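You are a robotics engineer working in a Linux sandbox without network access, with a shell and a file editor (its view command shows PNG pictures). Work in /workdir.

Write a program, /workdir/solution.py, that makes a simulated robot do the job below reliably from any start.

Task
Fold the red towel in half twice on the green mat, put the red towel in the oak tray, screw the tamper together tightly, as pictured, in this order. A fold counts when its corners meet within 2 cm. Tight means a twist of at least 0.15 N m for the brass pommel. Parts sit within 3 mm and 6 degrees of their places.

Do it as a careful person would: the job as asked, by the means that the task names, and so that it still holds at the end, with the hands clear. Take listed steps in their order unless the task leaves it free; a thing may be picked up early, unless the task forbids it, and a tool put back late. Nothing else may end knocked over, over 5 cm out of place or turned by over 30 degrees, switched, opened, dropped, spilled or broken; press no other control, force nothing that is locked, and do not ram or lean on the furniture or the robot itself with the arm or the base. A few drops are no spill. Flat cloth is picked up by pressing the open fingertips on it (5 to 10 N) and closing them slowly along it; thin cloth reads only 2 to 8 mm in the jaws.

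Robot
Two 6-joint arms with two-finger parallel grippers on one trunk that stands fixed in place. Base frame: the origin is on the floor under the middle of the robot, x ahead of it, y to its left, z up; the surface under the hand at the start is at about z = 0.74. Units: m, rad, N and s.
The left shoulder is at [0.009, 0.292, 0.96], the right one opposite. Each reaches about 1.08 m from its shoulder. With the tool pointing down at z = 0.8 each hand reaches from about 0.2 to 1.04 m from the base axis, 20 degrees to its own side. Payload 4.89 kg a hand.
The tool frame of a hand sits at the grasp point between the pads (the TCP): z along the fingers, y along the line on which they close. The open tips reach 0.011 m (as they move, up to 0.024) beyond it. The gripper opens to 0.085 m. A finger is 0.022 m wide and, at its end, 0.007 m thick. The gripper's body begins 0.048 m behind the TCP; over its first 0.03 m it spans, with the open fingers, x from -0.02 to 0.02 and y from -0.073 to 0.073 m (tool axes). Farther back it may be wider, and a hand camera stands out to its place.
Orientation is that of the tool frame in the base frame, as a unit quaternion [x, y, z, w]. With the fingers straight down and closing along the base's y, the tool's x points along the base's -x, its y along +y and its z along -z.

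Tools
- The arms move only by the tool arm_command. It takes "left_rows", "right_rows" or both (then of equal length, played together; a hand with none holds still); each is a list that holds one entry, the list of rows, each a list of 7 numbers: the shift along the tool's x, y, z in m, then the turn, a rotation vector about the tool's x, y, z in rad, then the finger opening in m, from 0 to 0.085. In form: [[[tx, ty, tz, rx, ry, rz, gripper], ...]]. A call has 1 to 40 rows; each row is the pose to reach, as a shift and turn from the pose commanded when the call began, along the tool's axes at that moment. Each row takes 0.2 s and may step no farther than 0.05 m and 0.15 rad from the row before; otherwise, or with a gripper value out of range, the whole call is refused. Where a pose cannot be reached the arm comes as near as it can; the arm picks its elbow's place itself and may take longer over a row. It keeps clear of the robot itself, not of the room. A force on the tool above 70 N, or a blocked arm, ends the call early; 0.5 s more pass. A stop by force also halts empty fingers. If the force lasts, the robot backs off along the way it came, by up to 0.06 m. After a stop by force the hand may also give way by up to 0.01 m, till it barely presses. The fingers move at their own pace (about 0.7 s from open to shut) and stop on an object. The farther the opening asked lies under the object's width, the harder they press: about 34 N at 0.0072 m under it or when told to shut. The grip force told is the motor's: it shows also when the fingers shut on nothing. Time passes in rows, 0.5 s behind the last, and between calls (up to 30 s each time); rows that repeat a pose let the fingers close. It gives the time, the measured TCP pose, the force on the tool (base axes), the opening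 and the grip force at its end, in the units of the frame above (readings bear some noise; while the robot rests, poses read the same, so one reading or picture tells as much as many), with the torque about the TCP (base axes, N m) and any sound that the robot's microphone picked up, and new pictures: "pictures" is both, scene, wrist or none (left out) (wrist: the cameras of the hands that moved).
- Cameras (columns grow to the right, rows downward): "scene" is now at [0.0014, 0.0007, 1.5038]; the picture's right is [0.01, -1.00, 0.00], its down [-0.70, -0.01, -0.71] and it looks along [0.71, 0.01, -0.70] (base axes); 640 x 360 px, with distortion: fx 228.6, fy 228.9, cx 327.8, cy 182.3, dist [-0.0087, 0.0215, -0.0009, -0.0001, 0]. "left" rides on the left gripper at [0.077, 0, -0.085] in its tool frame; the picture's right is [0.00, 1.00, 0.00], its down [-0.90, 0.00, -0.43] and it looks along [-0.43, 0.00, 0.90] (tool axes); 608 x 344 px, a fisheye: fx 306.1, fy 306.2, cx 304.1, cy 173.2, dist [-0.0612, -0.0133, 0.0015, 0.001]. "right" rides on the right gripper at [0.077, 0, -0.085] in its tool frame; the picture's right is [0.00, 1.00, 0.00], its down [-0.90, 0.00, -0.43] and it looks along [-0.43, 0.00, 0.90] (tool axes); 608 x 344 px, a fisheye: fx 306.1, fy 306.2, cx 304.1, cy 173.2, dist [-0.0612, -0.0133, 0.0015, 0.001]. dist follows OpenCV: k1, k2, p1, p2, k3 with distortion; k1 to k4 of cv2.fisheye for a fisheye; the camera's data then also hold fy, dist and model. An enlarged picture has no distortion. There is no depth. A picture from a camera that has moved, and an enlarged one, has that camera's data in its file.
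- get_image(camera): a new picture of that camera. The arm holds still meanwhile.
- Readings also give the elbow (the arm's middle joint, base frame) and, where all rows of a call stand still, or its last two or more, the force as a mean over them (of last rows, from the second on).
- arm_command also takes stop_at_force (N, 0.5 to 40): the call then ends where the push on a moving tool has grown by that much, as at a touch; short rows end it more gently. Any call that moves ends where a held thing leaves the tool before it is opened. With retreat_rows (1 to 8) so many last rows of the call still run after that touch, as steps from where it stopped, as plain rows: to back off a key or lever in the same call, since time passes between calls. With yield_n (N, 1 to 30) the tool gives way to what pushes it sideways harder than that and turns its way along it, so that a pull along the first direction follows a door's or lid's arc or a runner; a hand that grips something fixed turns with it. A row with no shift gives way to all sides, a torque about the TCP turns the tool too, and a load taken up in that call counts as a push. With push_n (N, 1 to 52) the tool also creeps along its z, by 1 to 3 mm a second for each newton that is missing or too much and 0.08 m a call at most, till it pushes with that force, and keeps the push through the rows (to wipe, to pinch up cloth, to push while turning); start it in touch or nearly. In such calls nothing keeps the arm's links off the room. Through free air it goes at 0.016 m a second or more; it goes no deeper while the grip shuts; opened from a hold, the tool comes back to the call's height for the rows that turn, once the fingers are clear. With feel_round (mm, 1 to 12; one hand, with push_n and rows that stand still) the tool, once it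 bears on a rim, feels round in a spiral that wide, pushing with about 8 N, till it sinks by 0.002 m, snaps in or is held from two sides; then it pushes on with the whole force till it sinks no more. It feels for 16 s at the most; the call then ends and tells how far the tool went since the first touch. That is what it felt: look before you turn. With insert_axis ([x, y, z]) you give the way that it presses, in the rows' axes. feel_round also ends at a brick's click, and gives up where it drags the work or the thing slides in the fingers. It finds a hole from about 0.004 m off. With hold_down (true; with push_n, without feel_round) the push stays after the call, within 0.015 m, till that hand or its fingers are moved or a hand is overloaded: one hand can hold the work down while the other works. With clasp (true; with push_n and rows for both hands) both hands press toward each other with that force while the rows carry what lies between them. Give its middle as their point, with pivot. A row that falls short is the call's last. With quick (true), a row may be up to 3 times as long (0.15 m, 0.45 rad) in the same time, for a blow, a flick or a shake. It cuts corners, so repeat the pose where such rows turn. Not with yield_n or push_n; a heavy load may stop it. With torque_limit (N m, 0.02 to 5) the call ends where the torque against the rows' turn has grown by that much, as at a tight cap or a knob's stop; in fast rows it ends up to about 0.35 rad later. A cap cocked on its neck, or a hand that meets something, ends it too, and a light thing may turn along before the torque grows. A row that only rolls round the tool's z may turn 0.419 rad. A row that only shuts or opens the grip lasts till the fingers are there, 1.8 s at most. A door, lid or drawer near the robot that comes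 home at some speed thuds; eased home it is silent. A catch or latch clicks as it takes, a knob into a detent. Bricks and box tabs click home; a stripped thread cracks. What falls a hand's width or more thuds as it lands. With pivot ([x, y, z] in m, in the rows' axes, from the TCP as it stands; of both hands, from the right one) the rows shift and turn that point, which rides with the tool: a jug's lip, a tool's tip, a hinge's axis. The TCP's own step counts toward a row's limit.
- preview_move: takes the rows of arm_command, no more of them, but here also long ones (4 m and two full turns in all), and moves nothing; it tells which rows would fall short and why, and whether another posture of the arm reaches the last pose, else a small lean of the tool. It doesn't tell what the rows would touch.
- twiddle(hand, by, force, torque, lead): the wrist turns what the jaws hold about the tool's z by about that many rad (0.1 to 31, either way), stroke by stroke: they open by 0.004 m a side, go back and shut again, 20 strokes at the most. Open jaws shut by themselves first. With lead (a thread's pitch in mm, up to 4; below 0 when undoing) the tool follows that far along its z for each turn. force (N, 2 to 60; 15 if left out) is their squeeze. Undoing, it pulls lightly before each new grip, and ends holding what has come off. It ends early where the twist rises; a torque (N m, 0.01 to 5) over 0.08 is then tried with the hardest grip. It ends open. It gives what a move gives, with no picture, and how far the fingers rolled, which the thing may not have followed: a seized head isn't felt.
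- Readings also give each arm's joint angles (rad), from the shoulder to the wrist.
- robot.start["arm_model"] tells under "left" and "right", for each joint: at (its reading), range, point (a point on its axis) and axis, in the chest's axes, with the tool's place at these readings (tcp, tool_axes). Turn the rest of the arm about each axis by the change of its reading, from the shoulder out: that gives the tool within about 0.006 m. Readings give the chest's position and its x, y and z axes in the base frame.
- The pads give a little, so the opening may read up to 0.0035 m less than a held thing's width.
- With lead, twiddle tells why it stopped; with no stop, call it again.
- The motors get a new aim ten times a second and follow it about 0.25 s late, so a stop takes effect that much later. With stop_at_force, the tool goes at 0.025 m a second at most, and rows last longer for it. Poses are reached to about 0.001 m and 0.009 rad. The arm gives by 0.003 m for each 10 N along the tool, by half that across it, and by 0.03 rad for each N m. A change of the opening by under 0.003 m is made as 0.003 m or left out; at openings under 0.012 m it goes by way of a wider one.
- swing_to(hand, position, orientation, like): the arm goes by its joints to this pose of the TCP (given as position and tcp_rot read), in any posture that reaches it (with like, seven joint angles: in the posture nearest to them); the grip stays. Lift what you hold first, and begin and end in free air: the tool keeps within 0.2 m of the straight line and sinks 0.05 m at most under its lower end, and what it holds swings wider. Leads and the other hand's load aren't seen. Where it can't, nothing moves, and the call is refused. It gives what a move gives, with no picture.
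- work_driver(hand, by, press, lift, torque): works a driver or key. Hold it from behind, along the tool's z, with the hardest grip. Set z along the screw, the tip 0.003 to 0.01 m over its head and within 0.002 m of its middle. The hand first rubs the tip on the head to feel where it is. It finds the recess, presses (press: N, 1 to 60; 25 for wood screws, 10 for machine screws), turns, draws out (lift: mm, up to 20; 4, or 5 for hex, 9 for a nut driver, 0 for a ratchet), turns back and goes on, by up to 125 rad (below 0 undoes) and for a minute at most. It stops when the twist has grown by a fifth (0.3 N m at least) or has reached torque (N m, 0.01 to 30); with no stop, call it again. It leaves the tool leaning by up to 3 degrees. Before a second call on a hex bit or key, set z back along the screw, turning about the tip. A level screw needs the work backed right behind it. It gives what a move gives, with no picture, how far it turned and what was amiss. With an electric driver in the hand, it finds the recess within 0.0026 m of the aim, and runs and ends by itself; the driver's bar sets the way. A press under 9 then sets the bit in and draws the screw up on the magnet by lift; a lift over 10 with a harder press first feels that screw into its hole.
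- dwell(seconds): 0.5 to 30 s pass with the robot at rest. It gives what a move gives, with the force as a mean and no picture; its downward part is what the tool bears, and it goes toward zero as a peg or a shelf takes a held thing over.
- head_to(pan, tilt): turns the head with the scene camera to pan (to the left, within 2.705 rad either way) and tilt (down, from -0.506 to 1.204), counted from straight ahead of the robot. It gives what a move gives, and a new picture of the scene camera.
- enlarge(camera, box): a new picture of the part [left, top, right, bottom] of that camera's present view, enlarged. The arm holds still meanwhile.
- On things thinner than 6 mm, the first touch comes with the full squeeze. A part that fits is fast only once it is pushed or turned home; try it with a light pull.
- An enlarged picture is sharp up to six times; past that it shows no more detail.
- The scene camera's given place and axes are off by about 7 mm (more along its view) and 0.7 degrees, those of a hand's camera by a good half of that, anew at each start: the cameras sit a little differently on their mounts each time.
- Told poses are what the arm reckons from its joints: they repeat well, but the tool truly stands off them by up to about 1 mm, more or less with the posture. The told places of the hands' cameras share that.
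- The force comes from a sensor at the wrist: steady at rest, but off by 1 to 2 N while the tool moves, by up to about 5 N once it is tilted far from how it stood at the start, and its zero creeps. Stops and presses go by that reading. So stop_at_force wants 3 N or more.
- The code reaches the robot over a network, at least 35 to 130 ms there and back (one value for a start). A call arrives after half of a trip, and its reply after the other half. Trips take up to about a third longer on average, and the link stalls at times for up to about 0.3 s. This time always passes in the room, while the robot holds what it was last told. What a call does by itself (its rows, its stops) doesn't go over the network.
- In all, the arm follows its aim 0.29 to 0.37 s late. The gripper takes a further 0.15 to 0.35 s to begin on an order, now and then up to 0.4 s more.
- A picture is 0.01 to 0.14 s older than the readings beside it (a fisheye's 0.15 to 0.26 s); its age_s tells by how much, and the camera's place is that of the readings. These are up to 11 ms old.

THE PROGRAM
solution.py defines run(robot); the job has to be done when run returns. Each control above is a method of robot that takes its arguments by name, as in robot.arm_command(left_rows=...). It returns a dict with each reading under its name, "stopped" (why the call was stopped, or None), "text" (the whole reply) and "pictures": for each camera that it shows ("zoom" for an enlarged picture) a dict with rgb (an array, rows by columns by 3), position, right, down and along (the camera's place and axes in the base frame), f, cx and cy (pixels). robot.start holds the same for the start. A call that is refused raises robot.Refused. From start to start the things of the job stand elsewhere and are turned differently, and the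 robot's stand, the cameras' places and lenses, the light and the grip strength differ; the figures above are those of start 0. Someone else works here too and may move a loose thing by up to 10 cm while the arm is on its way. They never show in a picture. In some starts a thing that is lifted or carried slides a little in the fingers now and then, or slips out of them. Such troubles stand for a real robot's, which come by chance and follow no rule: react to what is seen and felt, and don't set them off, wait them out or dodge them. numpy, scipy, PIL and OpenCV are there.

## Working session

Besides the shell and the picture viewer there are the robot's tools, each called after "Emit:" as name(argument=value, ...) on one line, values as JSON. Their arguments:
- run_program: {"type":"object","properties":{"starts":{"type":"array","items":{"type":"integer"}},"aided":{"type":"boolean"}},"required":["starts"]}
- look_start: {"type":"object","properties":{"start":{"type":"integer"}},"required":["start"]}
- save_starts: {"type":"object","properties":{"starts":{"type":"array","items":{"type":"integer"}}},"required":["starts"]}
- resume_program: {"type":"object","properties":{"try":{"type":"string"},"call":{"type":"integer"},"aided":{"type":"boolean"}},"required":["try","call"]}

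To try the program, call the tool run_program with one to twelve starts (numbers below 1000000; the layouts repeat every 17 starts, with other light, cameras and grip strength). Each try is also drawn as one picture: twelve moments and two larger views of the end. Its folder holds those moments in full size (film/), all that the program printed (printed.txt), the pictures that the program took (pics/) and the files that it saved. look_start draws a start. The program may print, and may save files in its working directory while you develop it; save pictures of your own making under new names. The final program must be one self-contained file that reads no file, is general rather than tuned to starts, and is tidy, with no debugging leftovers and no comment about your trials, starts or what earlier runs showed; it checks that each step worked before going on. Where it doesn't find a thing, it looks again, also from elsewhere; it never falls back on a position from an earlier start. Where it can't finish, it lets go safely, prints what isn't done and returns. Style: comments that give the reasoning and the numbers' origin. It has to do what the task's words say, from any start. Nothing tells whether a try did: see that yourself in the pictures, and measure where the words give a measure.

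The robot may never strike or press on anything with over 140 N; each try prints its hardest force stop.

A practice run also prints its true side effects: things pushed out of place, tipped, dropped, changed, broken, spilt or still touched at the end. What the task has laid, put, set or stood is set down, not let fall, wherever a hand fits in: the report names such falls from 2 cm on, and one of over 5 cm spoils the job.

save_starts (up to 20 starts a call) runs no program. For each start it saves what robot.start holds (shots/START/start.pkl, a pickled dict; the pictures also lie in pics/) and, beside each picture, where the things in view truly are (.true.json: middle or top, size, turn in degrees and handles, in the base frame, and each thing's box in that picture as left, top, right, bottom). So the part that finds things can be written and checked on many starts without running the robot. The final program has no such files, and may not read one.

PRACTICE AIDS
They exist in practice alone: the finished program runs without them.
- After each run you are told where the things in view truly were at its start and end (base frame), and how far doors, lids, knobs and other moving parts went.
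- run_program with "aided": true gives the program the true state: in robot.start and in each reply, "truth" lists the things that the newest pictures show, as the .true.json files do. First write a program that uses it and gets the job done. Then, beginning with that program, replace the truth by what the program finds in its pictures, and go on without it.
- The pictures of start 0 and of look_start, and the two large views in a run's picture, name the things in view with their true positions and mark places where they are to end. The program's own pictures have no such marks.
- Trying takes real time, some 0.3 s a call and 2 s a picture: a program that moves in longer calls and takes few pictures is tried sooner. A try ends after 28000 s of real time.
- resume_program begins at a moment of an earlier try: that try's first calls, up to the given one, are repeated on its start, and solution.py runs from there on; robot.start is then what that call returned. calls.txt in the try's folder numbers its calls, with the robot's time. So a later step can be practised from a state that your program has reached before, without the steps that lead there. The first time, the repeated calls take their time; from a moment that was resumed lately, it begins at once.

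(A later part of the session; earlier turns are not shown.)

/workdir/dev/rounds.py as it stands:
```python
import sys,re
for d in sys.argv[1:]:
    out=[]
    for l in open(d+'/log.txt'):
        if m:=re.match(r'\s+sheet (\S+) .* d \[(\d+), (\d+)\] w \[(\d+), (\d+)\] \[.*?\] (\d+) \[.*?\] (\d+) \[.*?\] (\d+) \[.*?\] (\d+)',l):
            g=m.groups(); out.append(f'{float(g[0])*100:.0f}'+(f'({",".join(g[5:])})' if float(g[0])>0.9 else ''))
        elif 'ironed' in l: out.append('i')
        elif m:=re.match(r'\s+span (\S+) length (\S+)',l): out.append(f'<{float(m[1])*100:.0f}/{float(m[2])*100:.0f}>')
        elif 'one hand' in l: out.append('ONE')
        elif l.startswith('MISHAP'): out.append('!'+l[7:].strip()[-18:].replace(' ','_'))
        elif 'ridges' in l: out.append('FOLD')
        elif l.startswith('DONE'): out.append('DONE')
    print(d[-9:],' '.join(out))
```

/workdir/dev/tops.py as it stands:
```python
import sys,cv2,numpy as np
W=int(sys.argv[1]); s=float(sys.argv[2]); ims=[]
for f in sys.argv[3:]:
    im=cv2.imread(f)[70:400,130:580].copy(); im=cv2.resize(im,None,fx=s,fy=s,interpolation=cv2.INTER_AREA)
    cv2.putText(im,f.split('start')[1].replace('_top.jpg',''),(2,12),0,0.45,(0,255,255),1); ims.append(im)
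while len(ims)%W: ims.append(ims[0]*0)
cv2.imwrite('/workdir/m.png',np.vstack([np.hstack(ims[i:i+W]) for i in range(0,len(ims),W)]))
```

Emit:
run_program(starts=[0,3,4,6,7,9,10,11], aided=true)

```text
start 0: the program ran to its end; ended at 279 s after 135 calls; force stops 0; side effects: none; picture: runs/064_start0/film.png
truly, at the start (base frame, m): red towel middle [0.752, -0.069, 0.759], its own corners [[0.696, -0.089, 0.743], [0.788, -0.161, 0.748], [0.823, -0.126, 0.743], [0.709, 0.045, 0.743]], 23% lying open; green mat top [0.795, -0.045, 0.742], turned -90.0 degrees; towel tray top [0.775, 0.306, 0.746], turned -90.0 degrees; tamping disc middle [0.908, -0.333, 0.777], turned -94.0 degrees; blue levelling collar middle [0.813, -0.302, 0.745], turned 6.0 degrees; walnut tamper grip middle [0.654, -0.443, 0.758], turned -44.0 degrees; brass pommel middle [0.731, -0.312, 0.749], turned -172.0 degrees; new seal middle [0.725, -0.453, 0.745], turned -90.0 degrees; cracked seal middle [0.81, -0.453, 0.745], turned -90.0 degrees; brass crown disc middle [0.705, -0.531, 0.745], turned -90.0 degrees; knurled nut middle [0.705, -0.603, 0.748], turned -90.0 degrees; yellow tray middle [0.77, -0.71, 0.751], turned -90.0 degrees; oak tray middle [0.775, 0.306, 0.754], turned -90.0 degrees
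truly, at the end (base frame, m): red towel middle [0.768, 0.312, 0.751], its own corners [[0.685, 0.368, 0.763], [0.679, 0.353, 0.757], [0.691, 0.369, 0.753], [0.679, 0.363, 0.755]], 27% lying open; green mat top [0.795, -0.045, 0.742], turned -90.0 degrees; towel tray top [0.775, 0.306, 0.746], turned -90.0 degrees; tamping disc middle [0.908, -0.333, 0.777], turned -94.0 degrees; blue levelling collar middle [0.813, -0.302, 0.745], turned 6.0 degrees; walnut tamper grip middle [0.654, -0.443, 0.758], turned -44.0 degrees; brass pommel middle [0.731, -0.312, 0.749], turned -172.0 degrees; new seal middle [0.725, -0.453, 0.745], turned -90.0 degrees; cracked seal middle [0.81, -0.453, 0.745], turned -90.0 degrees; oak tray middle [0.775, 0.306, 0.754], turned -90.0 degrees; brass crown disc middle [0.705, -0.531, 0.745], turned -90.0 degrees; knurled nut middle [0.705, -0.603, 0.748], turned -90.0 degrees; yellow tray middle [0.77, -0.71, 0.751], turned -90.0 degrees; leaflet middle [1.059, -0.62, 0.873], turned -90.0 degrees

start 3: the program ran to its end; ended at 250 s after 122 calls; force stops 0; side effects: none; picture: runs/064_start3/film.png
truly, at the start (base frame, m): red towel middle [0.783, -0.088, 0.763], its own corners [[0.728, -0.098, 0.743], [0.813, -0.185, 0.749], [0.817, -0.104, 0.795], [0.804, 0.027, 0.743]], 25% lying open; green mat top [0.745, -0.095, 0.742], turned -90.0 degrees; towel tray top [0.723, 0.239, 0.746], turned -91.0 degrees; tamping disc middle [1.057, -0.33, 0.777], turned -48.0 degrees; blue levelling collar middle [0.655, -0.357, 0.745], turned 100.0 degrees; walnut tamper grip middle [0.827, -0.474, 0.758], turned -178.0 degrees; brass pommel middle [0.758, -0.362, 0.749], turned -57.0 degrees; new seal middle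 [0.675, -0.503, 0.745], turned -90.0 degrees; brass crown disc middle [0.655, -0.581, 0.745], turned -90.0 degrees; knurled nut middle [0.655, -0.653, 0.748], turned -90.0 degrees; cracked seal middle [0.76, -0.503, 0.745], turned -90.0 degrees; oak tray middle [0.723, 0.239, 0.754], turned -91.0 degrees; yellow tray middle [0.72, -0.76, 0.751], turned -90.0 degrees
truly, at the end (base frame, m): red towel middle [0.71, 0.24, 0.75], its own corners [[0.621, 0.294, 0.754], [0.623, 0.293, 0.749], [0.628, 0.29, 0.757], [0.623, 0.293, 0.755]], 27% lying open; green mat top [0.745, -0.095, 0.742], turned -90.0 degrees; towel tray top [0.723, 0.239, 0.746], turned -91.0 degrees; tamping disc middle [1.057, -0.33, 0.777], turned -48.0 degrees; blue levelling collar middle [0.655, -0.357, 0.745], turned 100.0 degrees; walnut tamper grip middle [0.827, -0.474, 0.758], turned -178.0 degrees; brass pommel middle [0.758, -0.362, 0.749], turned -57.0 degrees; new seal middle [0.675, -0.503, 0.745], turned -90.0 degrees; cracked seal middle [0.76, -0.503, 0.745], turned -90.0 degrees; oak tray middle [0.723, 0.239, 0.754], turned -91.0 degrees; brass crown disc middle [0.655, -0.581, 0.745], turned -90.0 degrees; knurled nut middle [0.655, -0.653, 0.748], turned -90.0 degrees; yellow tray middle [0.72, -0.76, 0.751], turned -90.0 degrees; leaflet middle [1.009, -0.67, 0.873], turned -90.0 degrees

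start 4: the program ran to its end; ended at 814 s after 433 calls; force stops 0; side effects: none; picture: runs/064_start4/film.png
truly, at the start (base frame, m): red towel middle [0.814, 0.034, 0.758], its own corners [[0.756, 0.031, 0.743], [0.75, -0.1, 0.745], [0.862, -0.028, 0.743], [0.876, 0.157, 0.743]], 29% lying open; green mat top [0.795, -0.045, 0.742], turned -90.0 degrees; towel tray top [0.862, 0.291, 0.746], turned -89.0 degrees; tamping disc middle [0.944, -0.343, 0.777], turned -36.0 degrees; blue levelling collar middle [0.841, -0.289, 0.745], turned -2.0 degrees; walnut tamper grip middle [0.728, -0.295, 0.758], turned -98.0 degrees; brass pommel middle [0.728, -0.355, 0.749], turned 122.0 degrees; new seal middle [0.725, -0.453, 0.745], turned -90.0 degrees; brass crown disc middle [0.705, -0.531, 0.745], turned -90.0 degrees; knurled nut middle [0.705, -0.603, 0.748], turned -90.0 degrees; cracked seal middle [0.81, -0.453, 0.745], turned -90.0 degrees
truly, at the end (base frame, m): red towel middle [0.791, -0.022, 0.744], its own corners [[0.694, 0.164, 0.743], [0.671, -0.177, 0.746], [0.85, -0.2, 0.749], [0.877, 0.107, 0.769]], 84% lying open; green mat top [0.795, -0.045, 0.742], turned -90.0 degrees; towel tray top [0.862, 0.291, 0.746], turned -89.0 degrees; tamping disc middle [0.944, -0.343, 0.777], turned -36.0 degrees; blue levelling collar middle [0.841, -0.289, 0.745], turned -2.0 degrees; walnut tamper grip middle [0.728, -0.295, 0.758], turned -98.0 degrees; brass pommel middle [0.728, -0.355, 0.749], turned 122.0 degrees; oak tray middle [0.862, 0.291, 0.754], turned -89.0 degrees; leaflet middle [1.164, -0.165, 0.873], turned -89.0 degrees; cracked seal middle [0.81, -0.453, 0.745], turned -90.0 degrees; new seal middle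 [0.725, -0.453, 0.745], turned -90.0 degrees; brass crown disc middle [0.705, -0.531, 0.745], turned -90.0 degrees
the towel does not lie open yet; trying again
the towel does not lie open yet; trying again

start 6: the program ran to its end; ended at 235 s after 118 calls; force stops 0; side effects: none; picture: runs/064_start6/film.png
truly, at the start (base frame, m): red towel middle [0.882, 0.06, 0.76], its own corners [[0.809, 0.048, 0.745], [0.879, -0.044, 0.746], [0.907, -0.039, 0.745], [0.905, 0.193, 0.743]], 25% lying open; green mat top [0.845, 0.005, 0.742], turned -90.0 degrees; towel tray top [0.863, 0.351, 0.746], turned -93.0 degrees; tamping disc middle [1.043, -0.284, 0.777], turned -63.0 degrees; blue levelling collar middle [0.881, -0.296, 0.745], turned -7.0 degrees; walnut tamper grip middle [0.73, -0.26, 0.758], turned 67.0 degrees; brass pommel middle [0.763, -0.333, 0.749], turned 57.0 degrees; brass crown disc middle [0.755, -0.481, 0.745], turned -90.0 degrees; new seal middle [0.775, -0.403, 0.745], turned -90.0 degrees; knurled nut middle [0.755, -0.553, 0.748], turned -90.0 degrees; cracked seal middle [0.86, -0.403, 0.745], turned -90.0 degrees
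truly, at the end (base frame, m): red towel middle [0.852, 0.354, 0.75], its own corners [[0.758, 0.404, 0.749], [0.763, 0.403, 0.747], [0.772, 0.411, 0.756], [0.77, 0.414, 0.754]], 27% lying open; green mat top [0.845, 0.005, 0.742], turned -90.0 degrees; towel tray top [0.862, 0.351, 0.746], turned -93.0 degrees; tamping disc middle [1.043, -0.284, 0.777], turned -63.0 degrees; blue levelling collar middle [0.881, -0.296, 0.745], turned -7.0 degrees; walnut tamper grip middle [0.73, -0.26, 0.758], turned 67.0 degrees; brass pommel middle [0.763, -0.333, 0.749], turned 57.0 degrees; new seal middle [0.775, -0.403, 0.745], turned -90.0 degrees; cracked seal middle [0.86, -0.403, 0.745], turned -90.0 degrees; oak tray middle [0.862, 0.351, 0.754], turned -93.0 degrees; brass crown disc middle [0.755, -0.481, 0.745], turned -90.0 degrees; knurled nut middle [0.755, -0.553, 0.748], turned -90.0 degrees; yellow tray middle [0.82, -0.66, 0.751], turned -90.0 degrees; leaflet middle [1.109, -0.57, 0.873], turned -90.0 degrees; leaflet middle [1.14, 0.083, 0.873], turned -89.0 degrees

start 7: the program ran to its end; ended at 676 s after 346 calls; force stops 0; side effects: none; picture: runs/064_start7/film.png
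truly, at the start (base frame, m): red towel middle [0.746, 0.007, 0.762], its own corners [[0.693, -0.021, 0.743], [0.791, -0.085, 0.749], [0.799, -0.05, 0.743], [0.687, 0.12, 0.744]], 22% lying open; green mat top [0.745, 0.005, 0.742], turned -90.0 degrees; towel tray top [0.707, 0.329, 0.746], turned -93.0 degrees; tamping disc middle [0.657, -0.235, 0.777], turned -125.0 degrees; blue levelling collar middle [0.998, -0.165, 0.745], turned 75.0 degrees; walnut tamper grip middle [0.841, -0.295, 0.758], turned 47.0 degrees; brass pommel middle [0.597, -0.343, 0.749], turned -39.0 degrees; new seal middle [0.675, -0.403, 0.745], turned -90.0 degrees; cracked seal middle [0.76, -0.403, 0.745], turned -90.0 degrees; brass crown disc middle [0.655, -0.481, 0.745], turned -90.0 degrees; knurled nut middle [0.655, -0.553, 0.748], turned -90.0 degrees; oak tray middle [0.707, 0.329, 0.754], turned -93.0 degrees; yellow tray middle [0.72, -0.66, 0.751], turned -90.0 degrees
truly, at the end (base frame, m): red towel middle [0.693, 0.338, 0.751], its own corners [[0.609, 0.391, 0.764], [0.612, 0.385, 0.764], [0.607, 0.393, 0.75], [0.612, 0.393, 0.757]], 26% lying open; green mat top [0.745, 0.005, 0.742], turned -90.0 degrees; towel tray top [0.707, 0.329, 0.746], turned -93.0 degrees; tamping disc middle [0.657, -0.235, 0.777], turned -125.0 degrees; blue levelling collar middle [0.998, -0.165, 0.745], turned 75.0 degrees; walnut tamper grip middle [0.841, -0.295, 0.758], turned 47.0 degrees; brass pommel middle [0.597, -0.343, 0.749], turned -39.0 degrees; new seal middle [0.675, -0.403, 0.745], turned -90.0 degrees; cracked seal middle [0.76, -0.403, 0.745], turned -90.0 degrees; oak tray middle [0.707, 0.329, 0.754], turned -93.0 degrees; brass crown disc middle [0.655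, -0.481, 0.745], turned -90.0 degrees; knurled nut middle [0.655, -0.553, 0.748], turned -90.0 degrees; yellow tray middle [0.72, -0.66, 0.751], turned -90.0 degrees; leaflet middle [1.009, -0.57, 0.873], turned -90.0 degrees
the towel does not lie open yet; trying again

start 9: the program ran to its end; ended at 755 s after 387 calls; force stops 0; side effects: none; picture: runs/064_start9/film.png
truly, at the start (base frame, m): red towel middle [0.766, 0.001, 0.758], its own corners [[0.706, 0.003, 0.743], [0.702, -0.126, 0.745], [0.819, -0.067, 0.743], [0.793, 0.129, 0.743]], 28% lying open; green mat top [0.745, 0.005, 0.742], turned -90.0 degrees; towel tray top [0.799, 0.342, 0.746], turned -86.0 degrees; tamping disc middle [0.94, -0.198, 0.777], turned -71.0 degrees; blue levelling collar middle [0.773, -0.303, 0.745], turned 172.0 degrees; walnut tamper grip middle [0.651, -0.27, 0.758], turned 45.0 degrees; brass pommel middle [1.046, -0.179, 0.749], turned 30.0 degrees; new seal middle [0.675, -0.403, 0.745], turned -90.0 degrees; brass crown disc middle [0.655, -0.481, 0.745], turned -90.0 degrees; cracked seal middle [0.76, -0.403, 0.745], turned -90.0 degrees; knurled nut middle [0.655, -0.553, 0.748], turned -90.0 degrees; oak tray middle [0.799, 0.342, 0.754], turned -86.0 degrees; yellow tray middle [0.72, -0.66, 0.751], turned -90.0 degrees; leaflet middle [1.046, 0.118, 0.873], turned -93.0 degrees
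truly, at the end (base frame, m): red towel middle [0.739, 0.008, 0.745], its own corners [[0.638, 0.189, 0.756], [0.627, -0.142, 0.75], [0.807, -0.16, 0.77], [0.834, 0.157, 0.766]], 85% lying open; green mat top [0.745, 0.005, 0.742], turned -90.0 degrees; towel tray top [0.799, 0.342, 0.746], turned -86.0 degrees; tamping disc middle [0.94, -0.198, 0.777], turned -71.0 degrees; blue levelling collar middle [0.773, -0.303, 0.745], turned 172.0 degrees; walnut tamper grip middle [0.651, -0.27, 0.758], turned 45.0 degrees; brass pommel middle [1.046, -0.179, 0.749], turned 30.0 degrees; oak tray middle [0.799, 0.342, 0.754], turned -86.0 degrees; leaflet middle [1.046, 0.118, 0.873], turned -93.0 degrees; cracked seal middle [0.76, -0.403, 0.745], turned -90.0 degrees; new seal middle [0.675, -0.403, 0.745], turned -90.0 degrees; brass crown disc middle [0.655, -0.481, 0.745], turned -90.0 degrees
the towel slipped out of the fingers; trying again
the towel does not lie open yet; trying again

start 10: the program ran to its end; ended at 552 s after 291 calls; force stops 0; side effects: none; picture: runs/064_start10/film.png
truly, at the start (base frame, m): red towel middle [0.903, 0.003, 0.763], its own corners [[0.847, -0.022, 0.743], [0.929, -0.102, 0.761], [0.949, -0.042, 0.749], [0.892, 0.107, 0.743]], 22% lying open; green mat top [0.845, 0.005, 0.742], turned -90.0 degrees; towel tray top [0.828, 0.324, 0.746], turned -89.0 degrees; tamping disc middle [0.976, -0.301, 0.777], turned 133.0 degrees; blue levelling collar middle [0.875, -0.304, 0.745], turned -64.0 degrees; walnut tamper grip middle [0.783, -0.327, 0.758], turned 38.0 degrees; brass pommel middle [0.75, -0.262, 0.749], turned -146.0 degrees; oak tray middle [0.828, 0.324, 0.754], turned -89.0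 degrees; new seal middle [0.775, -0.403, 0.745], turned -90.0 degrees; brass crown disc middle [0.755, -0.481, 0.745], turned -90.0 degrees; knurled nut middle [0.755, -0.553, 0.748], turned -90.0 degrees
truly, at the end (base frame, m): red towel middle [0.849, 0.014, 0.756], its own corners [[0.899, 0.115, 0.743], [0.841, -0.06, 0.748], [0.824, -0.191, 0.745], [0.79, 0.072, 0.743]], 33% lying open; green mat top [0.845, 0.005, 0.742], turned -90.0 degrees; towel tray top [0.828, 0.324, 0.746], turned -89.0 degrees; tamping disc middle [0.976, -0.301, 0.777], turned 133.0 degrees; blue levelling collar middle [0.875, -0.304, 0.745], turned -64.0 degrees; walnut tamper grip middle [0.783, -0.327, 0.758], turned 38.0 degrees; brass pommel middle [0.75, -0.262, 0.749], turned -146.0 degrees; cracked seal middle [0.86, -0.403, 0.745], turned -90.0 degrees; new seal middle [0.775, -0.403, 0.745], turned -90.0 degrees; oak tray middle [0.828, 0.324, 0.754], turned -89.0 degrees; brass crown disc middle [0.755, -0.481, 0.745], turned -90.0 degrees; leaflet middle [1.178, -0.121, 0.873], turned -100.0 degrees; knurled nut middle [0.755, -0.553, 0.748], turned -90.0 degrees
the towel does not lie open yet; trying again
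the towel slipped out of the fingers; trying again

start 11: the program ran to its end; ended at 650 s after 350 calls; force stops 0; side effects: none; picture: runs/064_start11/film.png
truly, at the start (base frame, m): red towel middle [0.776, -0.03, 0.76], its own corners [[0.72, -0.046, 0.743], [0.806, -0.128, 0.749], [0.827, -0.101, 0.743], [0.73, 0.079, 0.743]], 22% lying open; green mat top [0.795, -0.045, 0.742], turned -90.0 degrees; towel tray top [0.856, 0.287, 0.746], turned -92.0 degrees; tamping disc middle [0.894, -0.356, 0.777], turned -170.0 degrees; blue levelling collar middle [0.952, -0.129, 0.747], turned 16.0 degrees; walnut tamper grip middle [0.786, -0.31, 0.758], turned -46.0 degrees; brass pommel middle [0.683, -0.333, 0.749], turned 114.0 degrees; new seal middle [0.725, -0.453, 0.745], turned -90.0 degrees; cracked seal middle [0.81, -0.453, 0.745], turned -90.0 degrees; brass crown disc middle [0.705, -0.531, 0.745], turned -90.0 degrees; oak tray middle [0.856, 0.287, 0.754], turned -92.0 degrees; knurled nut middle [0.705, -0.603, 0.748], turned -90.0 degrees
truly, at the end (base frame, m): red towel middle [0.844, 0.292, 0.75], its own corners [[0.759, 0.347, 0.748], [0.761, 0.344, 0.757], [0.76, 0.348, 0.76], [0.766, 0.338, 0.769]], 26% lying open; green mat top [0.795, -0.045, 0.742], turned -90.0 degrees; towel tray top [0.856, 0.287, 0.746], turned -92.0 degrees; tamping disc middle [0.894, -0.356, 0.777], turned -170.0 degrees; blue levelling collar middle [0.952, -0.129, 0.747], turned 15.0 degrees; walnut tamper grip middle [0.786, -0.31, 0.758], turned -46.0 degrees; brass pommel middle [0.683, -0.333, 0.749], turned 114.0 degrees; new seal middle [0.725, -0.453, 0.745], turned -90.0 degrees; cracked seal middle [0.81, -0.453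, 0.745], turned -90.0 degrees; oak tray middle [0.856, 0.287, 0.754], turned -92.0 degrees; brass crown disc middle [0.705, -0.531, 0.745], turned -90.0 degrees; knurled nut middle [0.705, -0.603, 0.748], turned -90.0 degrees; yellow tray middle [0.77, -0.71, 0.751], turned -90.0 degrees; leaflet middle [1.059, -0.62, 0.873], turned -90.0 degrees; leaflet middle [1.119, -0.146, 0.873], turned -94.0 degrees
the towel does not lie folded in the tray; trying again
```

```bash
cd /workdir; python3 dev/rounds.py runs/064_start*; grep -H -E "ARCH|HARD|END|touched|drawn" runs/064*/log.txt | cut -c15-160
```

```text
64_start0 24 <28/15> 42 <30/22> 78 <29/23> 99(3,0,17,1) i 100(4,1,2,1) FOLD 51 i 26 27 DONE
4_start10 24 <28/22> 46 <35/12> 45 <21/36> 61 <21/33> 79 <40/15> 55 <28/23> 93(2,19,15,9) <40/16> 56 <32/19> !s_not_lie_open_yet 40 <37/11> 38 <30/16> 37 <38/10> 41 <27/21> 38 <33/9> 31 <39/16> 49 <29/22> 86 <43/17> !out_of_the_fingers ONE
4_start11 24 <29/19> 43 <31/17> 56 <31/22> 81 <32/22> 99(3,7,17,6) i 100(3,7,3,1) FOLD 52 i 25 21 !folded_in_the_tray 11 ONE 31 <23/17> 42 <30/23> 99(2,3,14,18) i 100(2,3,4,20) i 96(3,3,2,24) <31/22> 100(2,16,11,3) i 100(2,16,4,4) i 100(2,4,4,5) FOLD 50 i 24 24 DONE
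64_start3 29 <31/14> 57 <32/22> 98(0,1,5,5) i 101(0,3,2,2) FOLD 51 i 26 26 DONE
64_start4 30 <38/16> 57 <28/22> 80 <26/22> 74 <26/24> 100(4,3,2,12) i 99(5,3,8,15) i 100(5,3,7,19) <32/24> 90(4,15,0,0) <31/24> 100(5,4,6,10) i 101(5,3,9,14) i 102(5,4,6,22) <32/24> 98(5,14,11,7) i 100(4,15,8,10) i 100(5,14,8,10) <31/24> !s_not_lie_open_yet 102(5,13,9,2) i 100(3,13,15,6) i 99(7,13,17,5) i 100(5,13,13,2) <30/24> 101(4,13,20,2) i 101(4,14,23,9) i 101(5,14,23,8) i 101(5,14,23,8) <30/24> 102(5,14,13,3) i 101(4,14,17,6) i 102(5,14,18,5) i 102(4,15,18,6) <31/23> 90(5,14,12,0) <31/23> 88 <32/23> 88 <41/16> 54 <29/23> 91(17,1,8,13) <32/23> !s_not_lie_open_yet
64_start6 28 <31/19> 72 <31/23> 100(3,1,6,16) i 99(3,2,10,9) FOLD 51 i 25 24 DONE
64_start7 26 <31/15> 57 <29/19> 63 <29/20> 69 <25/23> 87 <29/22> 89 <27/21> 92(10,5,9,18) <29/21> 91(4,5,14,1) <29/23> !s_not_lie_open_yet 97(9,2,4,2) <34/20> 85 <35/18> 82 <35/17> 59 <42/14> 59 <30/21> 96(11,5,0,9) i 96(11,5,3,5) i 100(12,4,10,4) <32/21> 98(4,3,15,7) i 100(4,3,4,8) FOLD 52 i 26 26 DONE
64_start9 29 <38/15> 58 <25/23> 75 <27/22> 83 <27/24> 86 <27/23> 76 <27/24> 86 <28/23> 77 <28/33> !out_of_the_fingers ONE 59 <22/19> 61 <35/18> 57 <30/22> 97(8,11,11,10) i 97(7,12,5,10) i 98(10,13,7,8) <31/23> 88 <30/23> 99(11,4,7,12) i 100(11,4,14,14) i 100(11,4,13,15) i 99(6,5,9,14) <31/24> 99(11,3,6,11) i 98(12,4,12,17) i 98(11,4,15,15) i 99(6,2,8,15) <30/22> 98(9,3,11,10) i 98(11,3,16,14) i 99(11,4,14,14) i 98(5,3,9,14) <33/22> !s_not_lie_open_yet
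0/log.txt:ARCH [0]
0/log.txt:[278s] END [[685,368,763],[679,353,757],[691,369,753],[679,363,755]] 0.27 [11,20,17,14,12,10] w 85.0 40.6 
10/log.txt:ARCH [0]
11/log.txt:ARCH [0]
11/log.txt:[649s] END [[759,347,748],[761,344,757],[760,348,760],[766,338,769]] 0.26 [24,5,10,15,12,14] w 85.1 40.3 
3/log.txt:ARCH [0]
3/log.txt:[248s] END [[621,294,754],[623,293,749],[628,290,757],[623,293,755]] 0.27 [2,10,5,6,9,6] w 85.2 40.5 
4/log.txt:ARCH [0.018]
4/log.txt:  touched [np.float64(0.0020000000000000018), np.float64(0.005168935445586165)]
6/log.txt:ARCH [0.018]
6/log.txt:[234s] END [[758,404,749],[763,403,747],[772,411,756],[770,414,754]] 0.27 [16,15,5,4,17,15] w 84.7 40.5 
7/log.txt:ARCH [0.018]
7/log.txt:[675s] END [[609,391,764],[612,385,764],[607,393,750],[612,393,757]] 0.26 [8,17,7,9,14,11] w 85.2 40.4 
9/log.txt:ARCH [0.018]
```

```bash
cd /workdir; python3 dev/tops.py 7 0.55 $(ls runs/064_start10/d*_top.jpg | head -14) $(ls runs/064_start9/d*_top.jpg | sed -n 2,8p)  $(ls runs/064_start7/d*_top.jpg | sed -n 2,8p)
```

```text
(no output)
```

View /workdir/m.png

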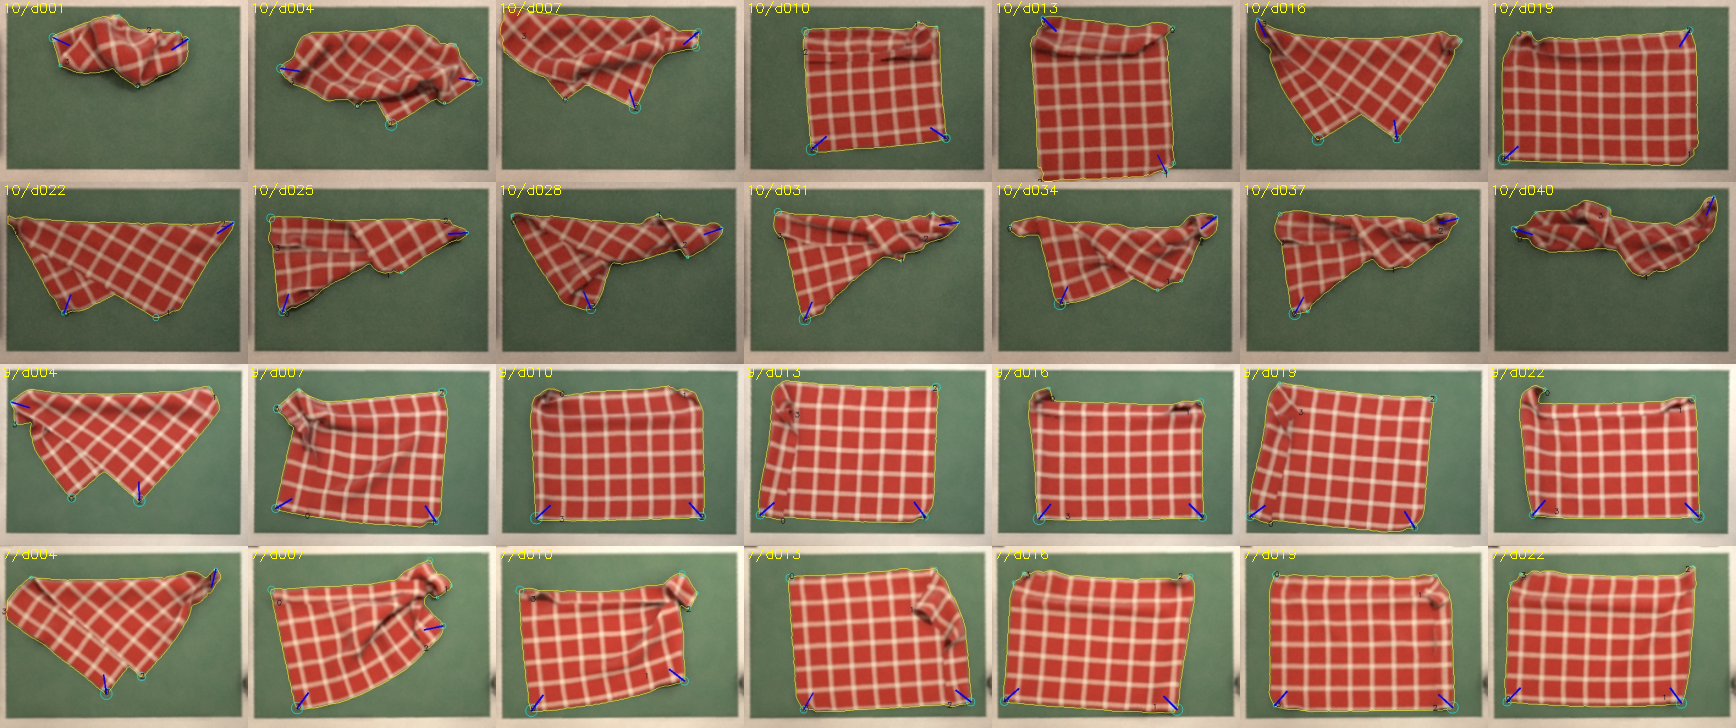

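```bash
cd /workdir; python3 dev/tops.py 7 0.55 runs/064_start*/d004_top.jpg runs/061_start*/d004_top.jpg runs/064_start*/d007_top.jpg runs/061_start*/d007_top.jpg
```

```text
(no output)
```

View /workdir/m.png

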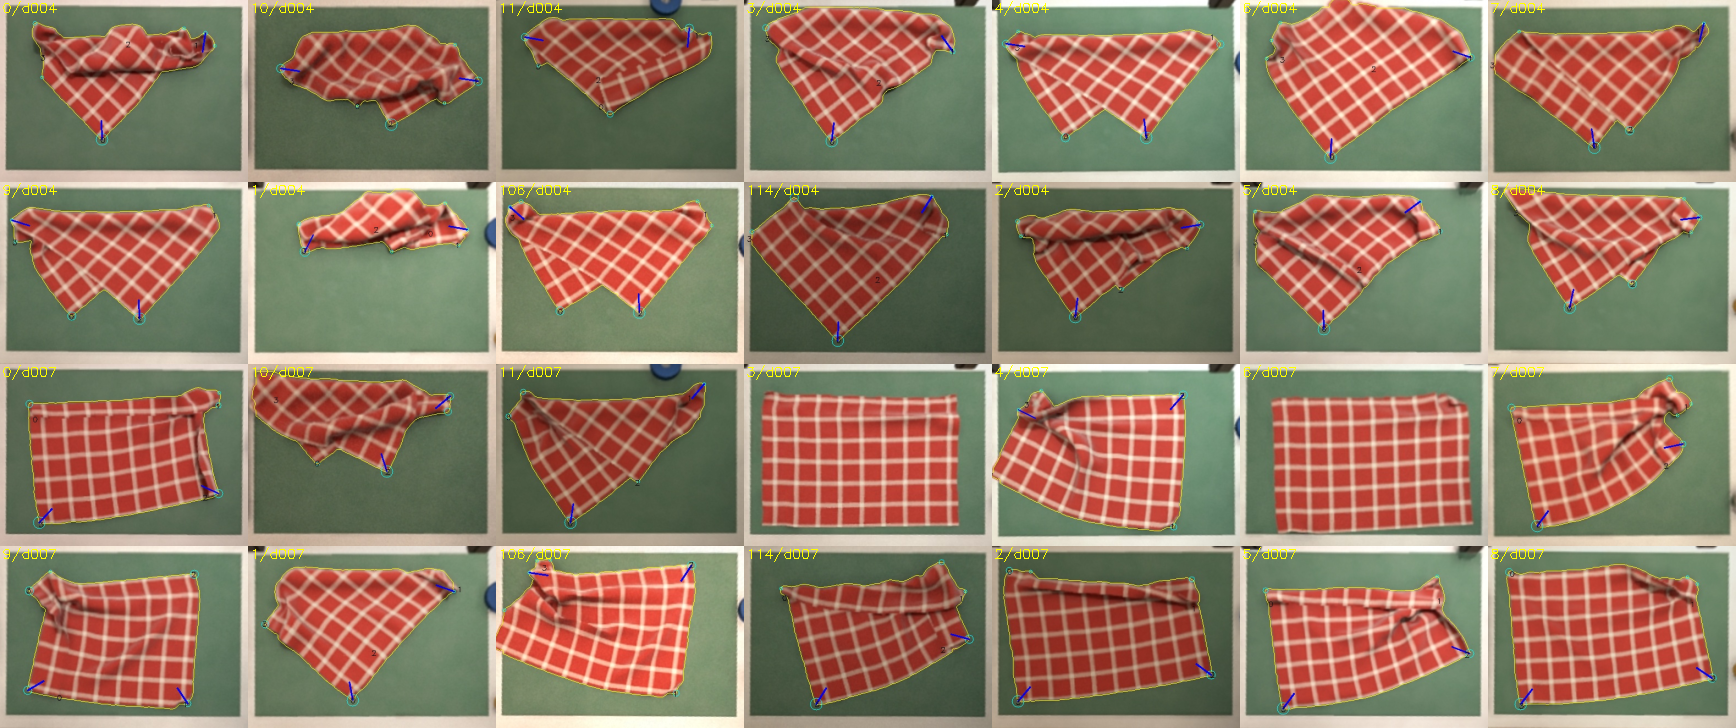

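```bash
cd /workdir; ls; ls dev | head -100; wc -l dev/*.py; cat build.sh dev/go.sh
```

```text
__pycache__
build.sh
dev
m.png
m2.png
m_right.png
m_scene.png
pics
runs
shots
solution.py
start0
a_head.py
b_motion.py
base0.py
blunt.py
c_cam.py
claims
cover.py
ctest.py
ctest2.py
ctest3.py
d_cell.py
dbg.py
e_look.py
exp1.py
exp10.txt
exp11.txt
exp12.txt
exp13.txt
exp14.txt
exp15.txt
exp2.py
exp3.txt
exp4.txt
exp5.txt
exp6.txt
exp7.txt
exp7_lib.txt
exp8.txt
exp8_lib.txt
exp9.txt
exp9_lib.txt
exputil.py
f_cloth.py
g_spread.py
go.sh
h_fold.py
kin.py
ktest.py
mont.py
old
p_parts.py
pinches.py
plib.py
ptest.py
ptest2.py
ptest3.py
ptest4.py
ptest5.py
q_tamper.py
rounds.py
short.py
show.sh
t_lib.txt
tools.py
tops.py
truth.py
vis0.py
x_common.txt
z_run.py
zz.txt
    52 dev/a_head.py
   149 dev/b_motion.py
    48 dev/base0.py
    16 dev/blunt.py
    69 dev/c_cam.py
     9 dev/cover.py
    28 dev/ctest.py
    10 dev/ctest2.py
     6 dev/ctest3.py
   151 dev/d_cell.py
    36 dev/dbg.py
   176 dev/e_look.py
    76 dev/exp1.py
    16 dev/exp2.py
    44 dev/exputil.py
   156 dev/f_cloth.py
   179 dev/g_spread.py
   237 dev/h_fold.py
    43 dev/kin.py
    20 dev/ktest.py
    17 dev/mont.py
   180 dev/p_parts.py
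    17 dev/pinches.py
    14 dev/plib.py
    28 dev/ptest.py
    22 dev/ptest2.py
    19 dev/ptest3.py
    13 dev/ptest4.py
     9 dev/ptest5.py
   407 dev/q_tamper.py
    13 dev/rounds.py
    14 dev/short.py
    25 dev/tools.py
     7 dev/tops.py
    16 dev/truth.py
    18 dev/vis0.py
    16 dev/z_run.py
  2356 total
#!/bin/bash
cd /workdir/dev; cat a_head.py dbg.py [b-y]_*.py ${1:-z_run.py} > ../solution.py; python3 -m py_compile ../solution.py
#!/bin/bash
cd /workdir/dev; cat x_common.txt "$@" > zz.txt; cd ..; ./build.sh zz.txt
```

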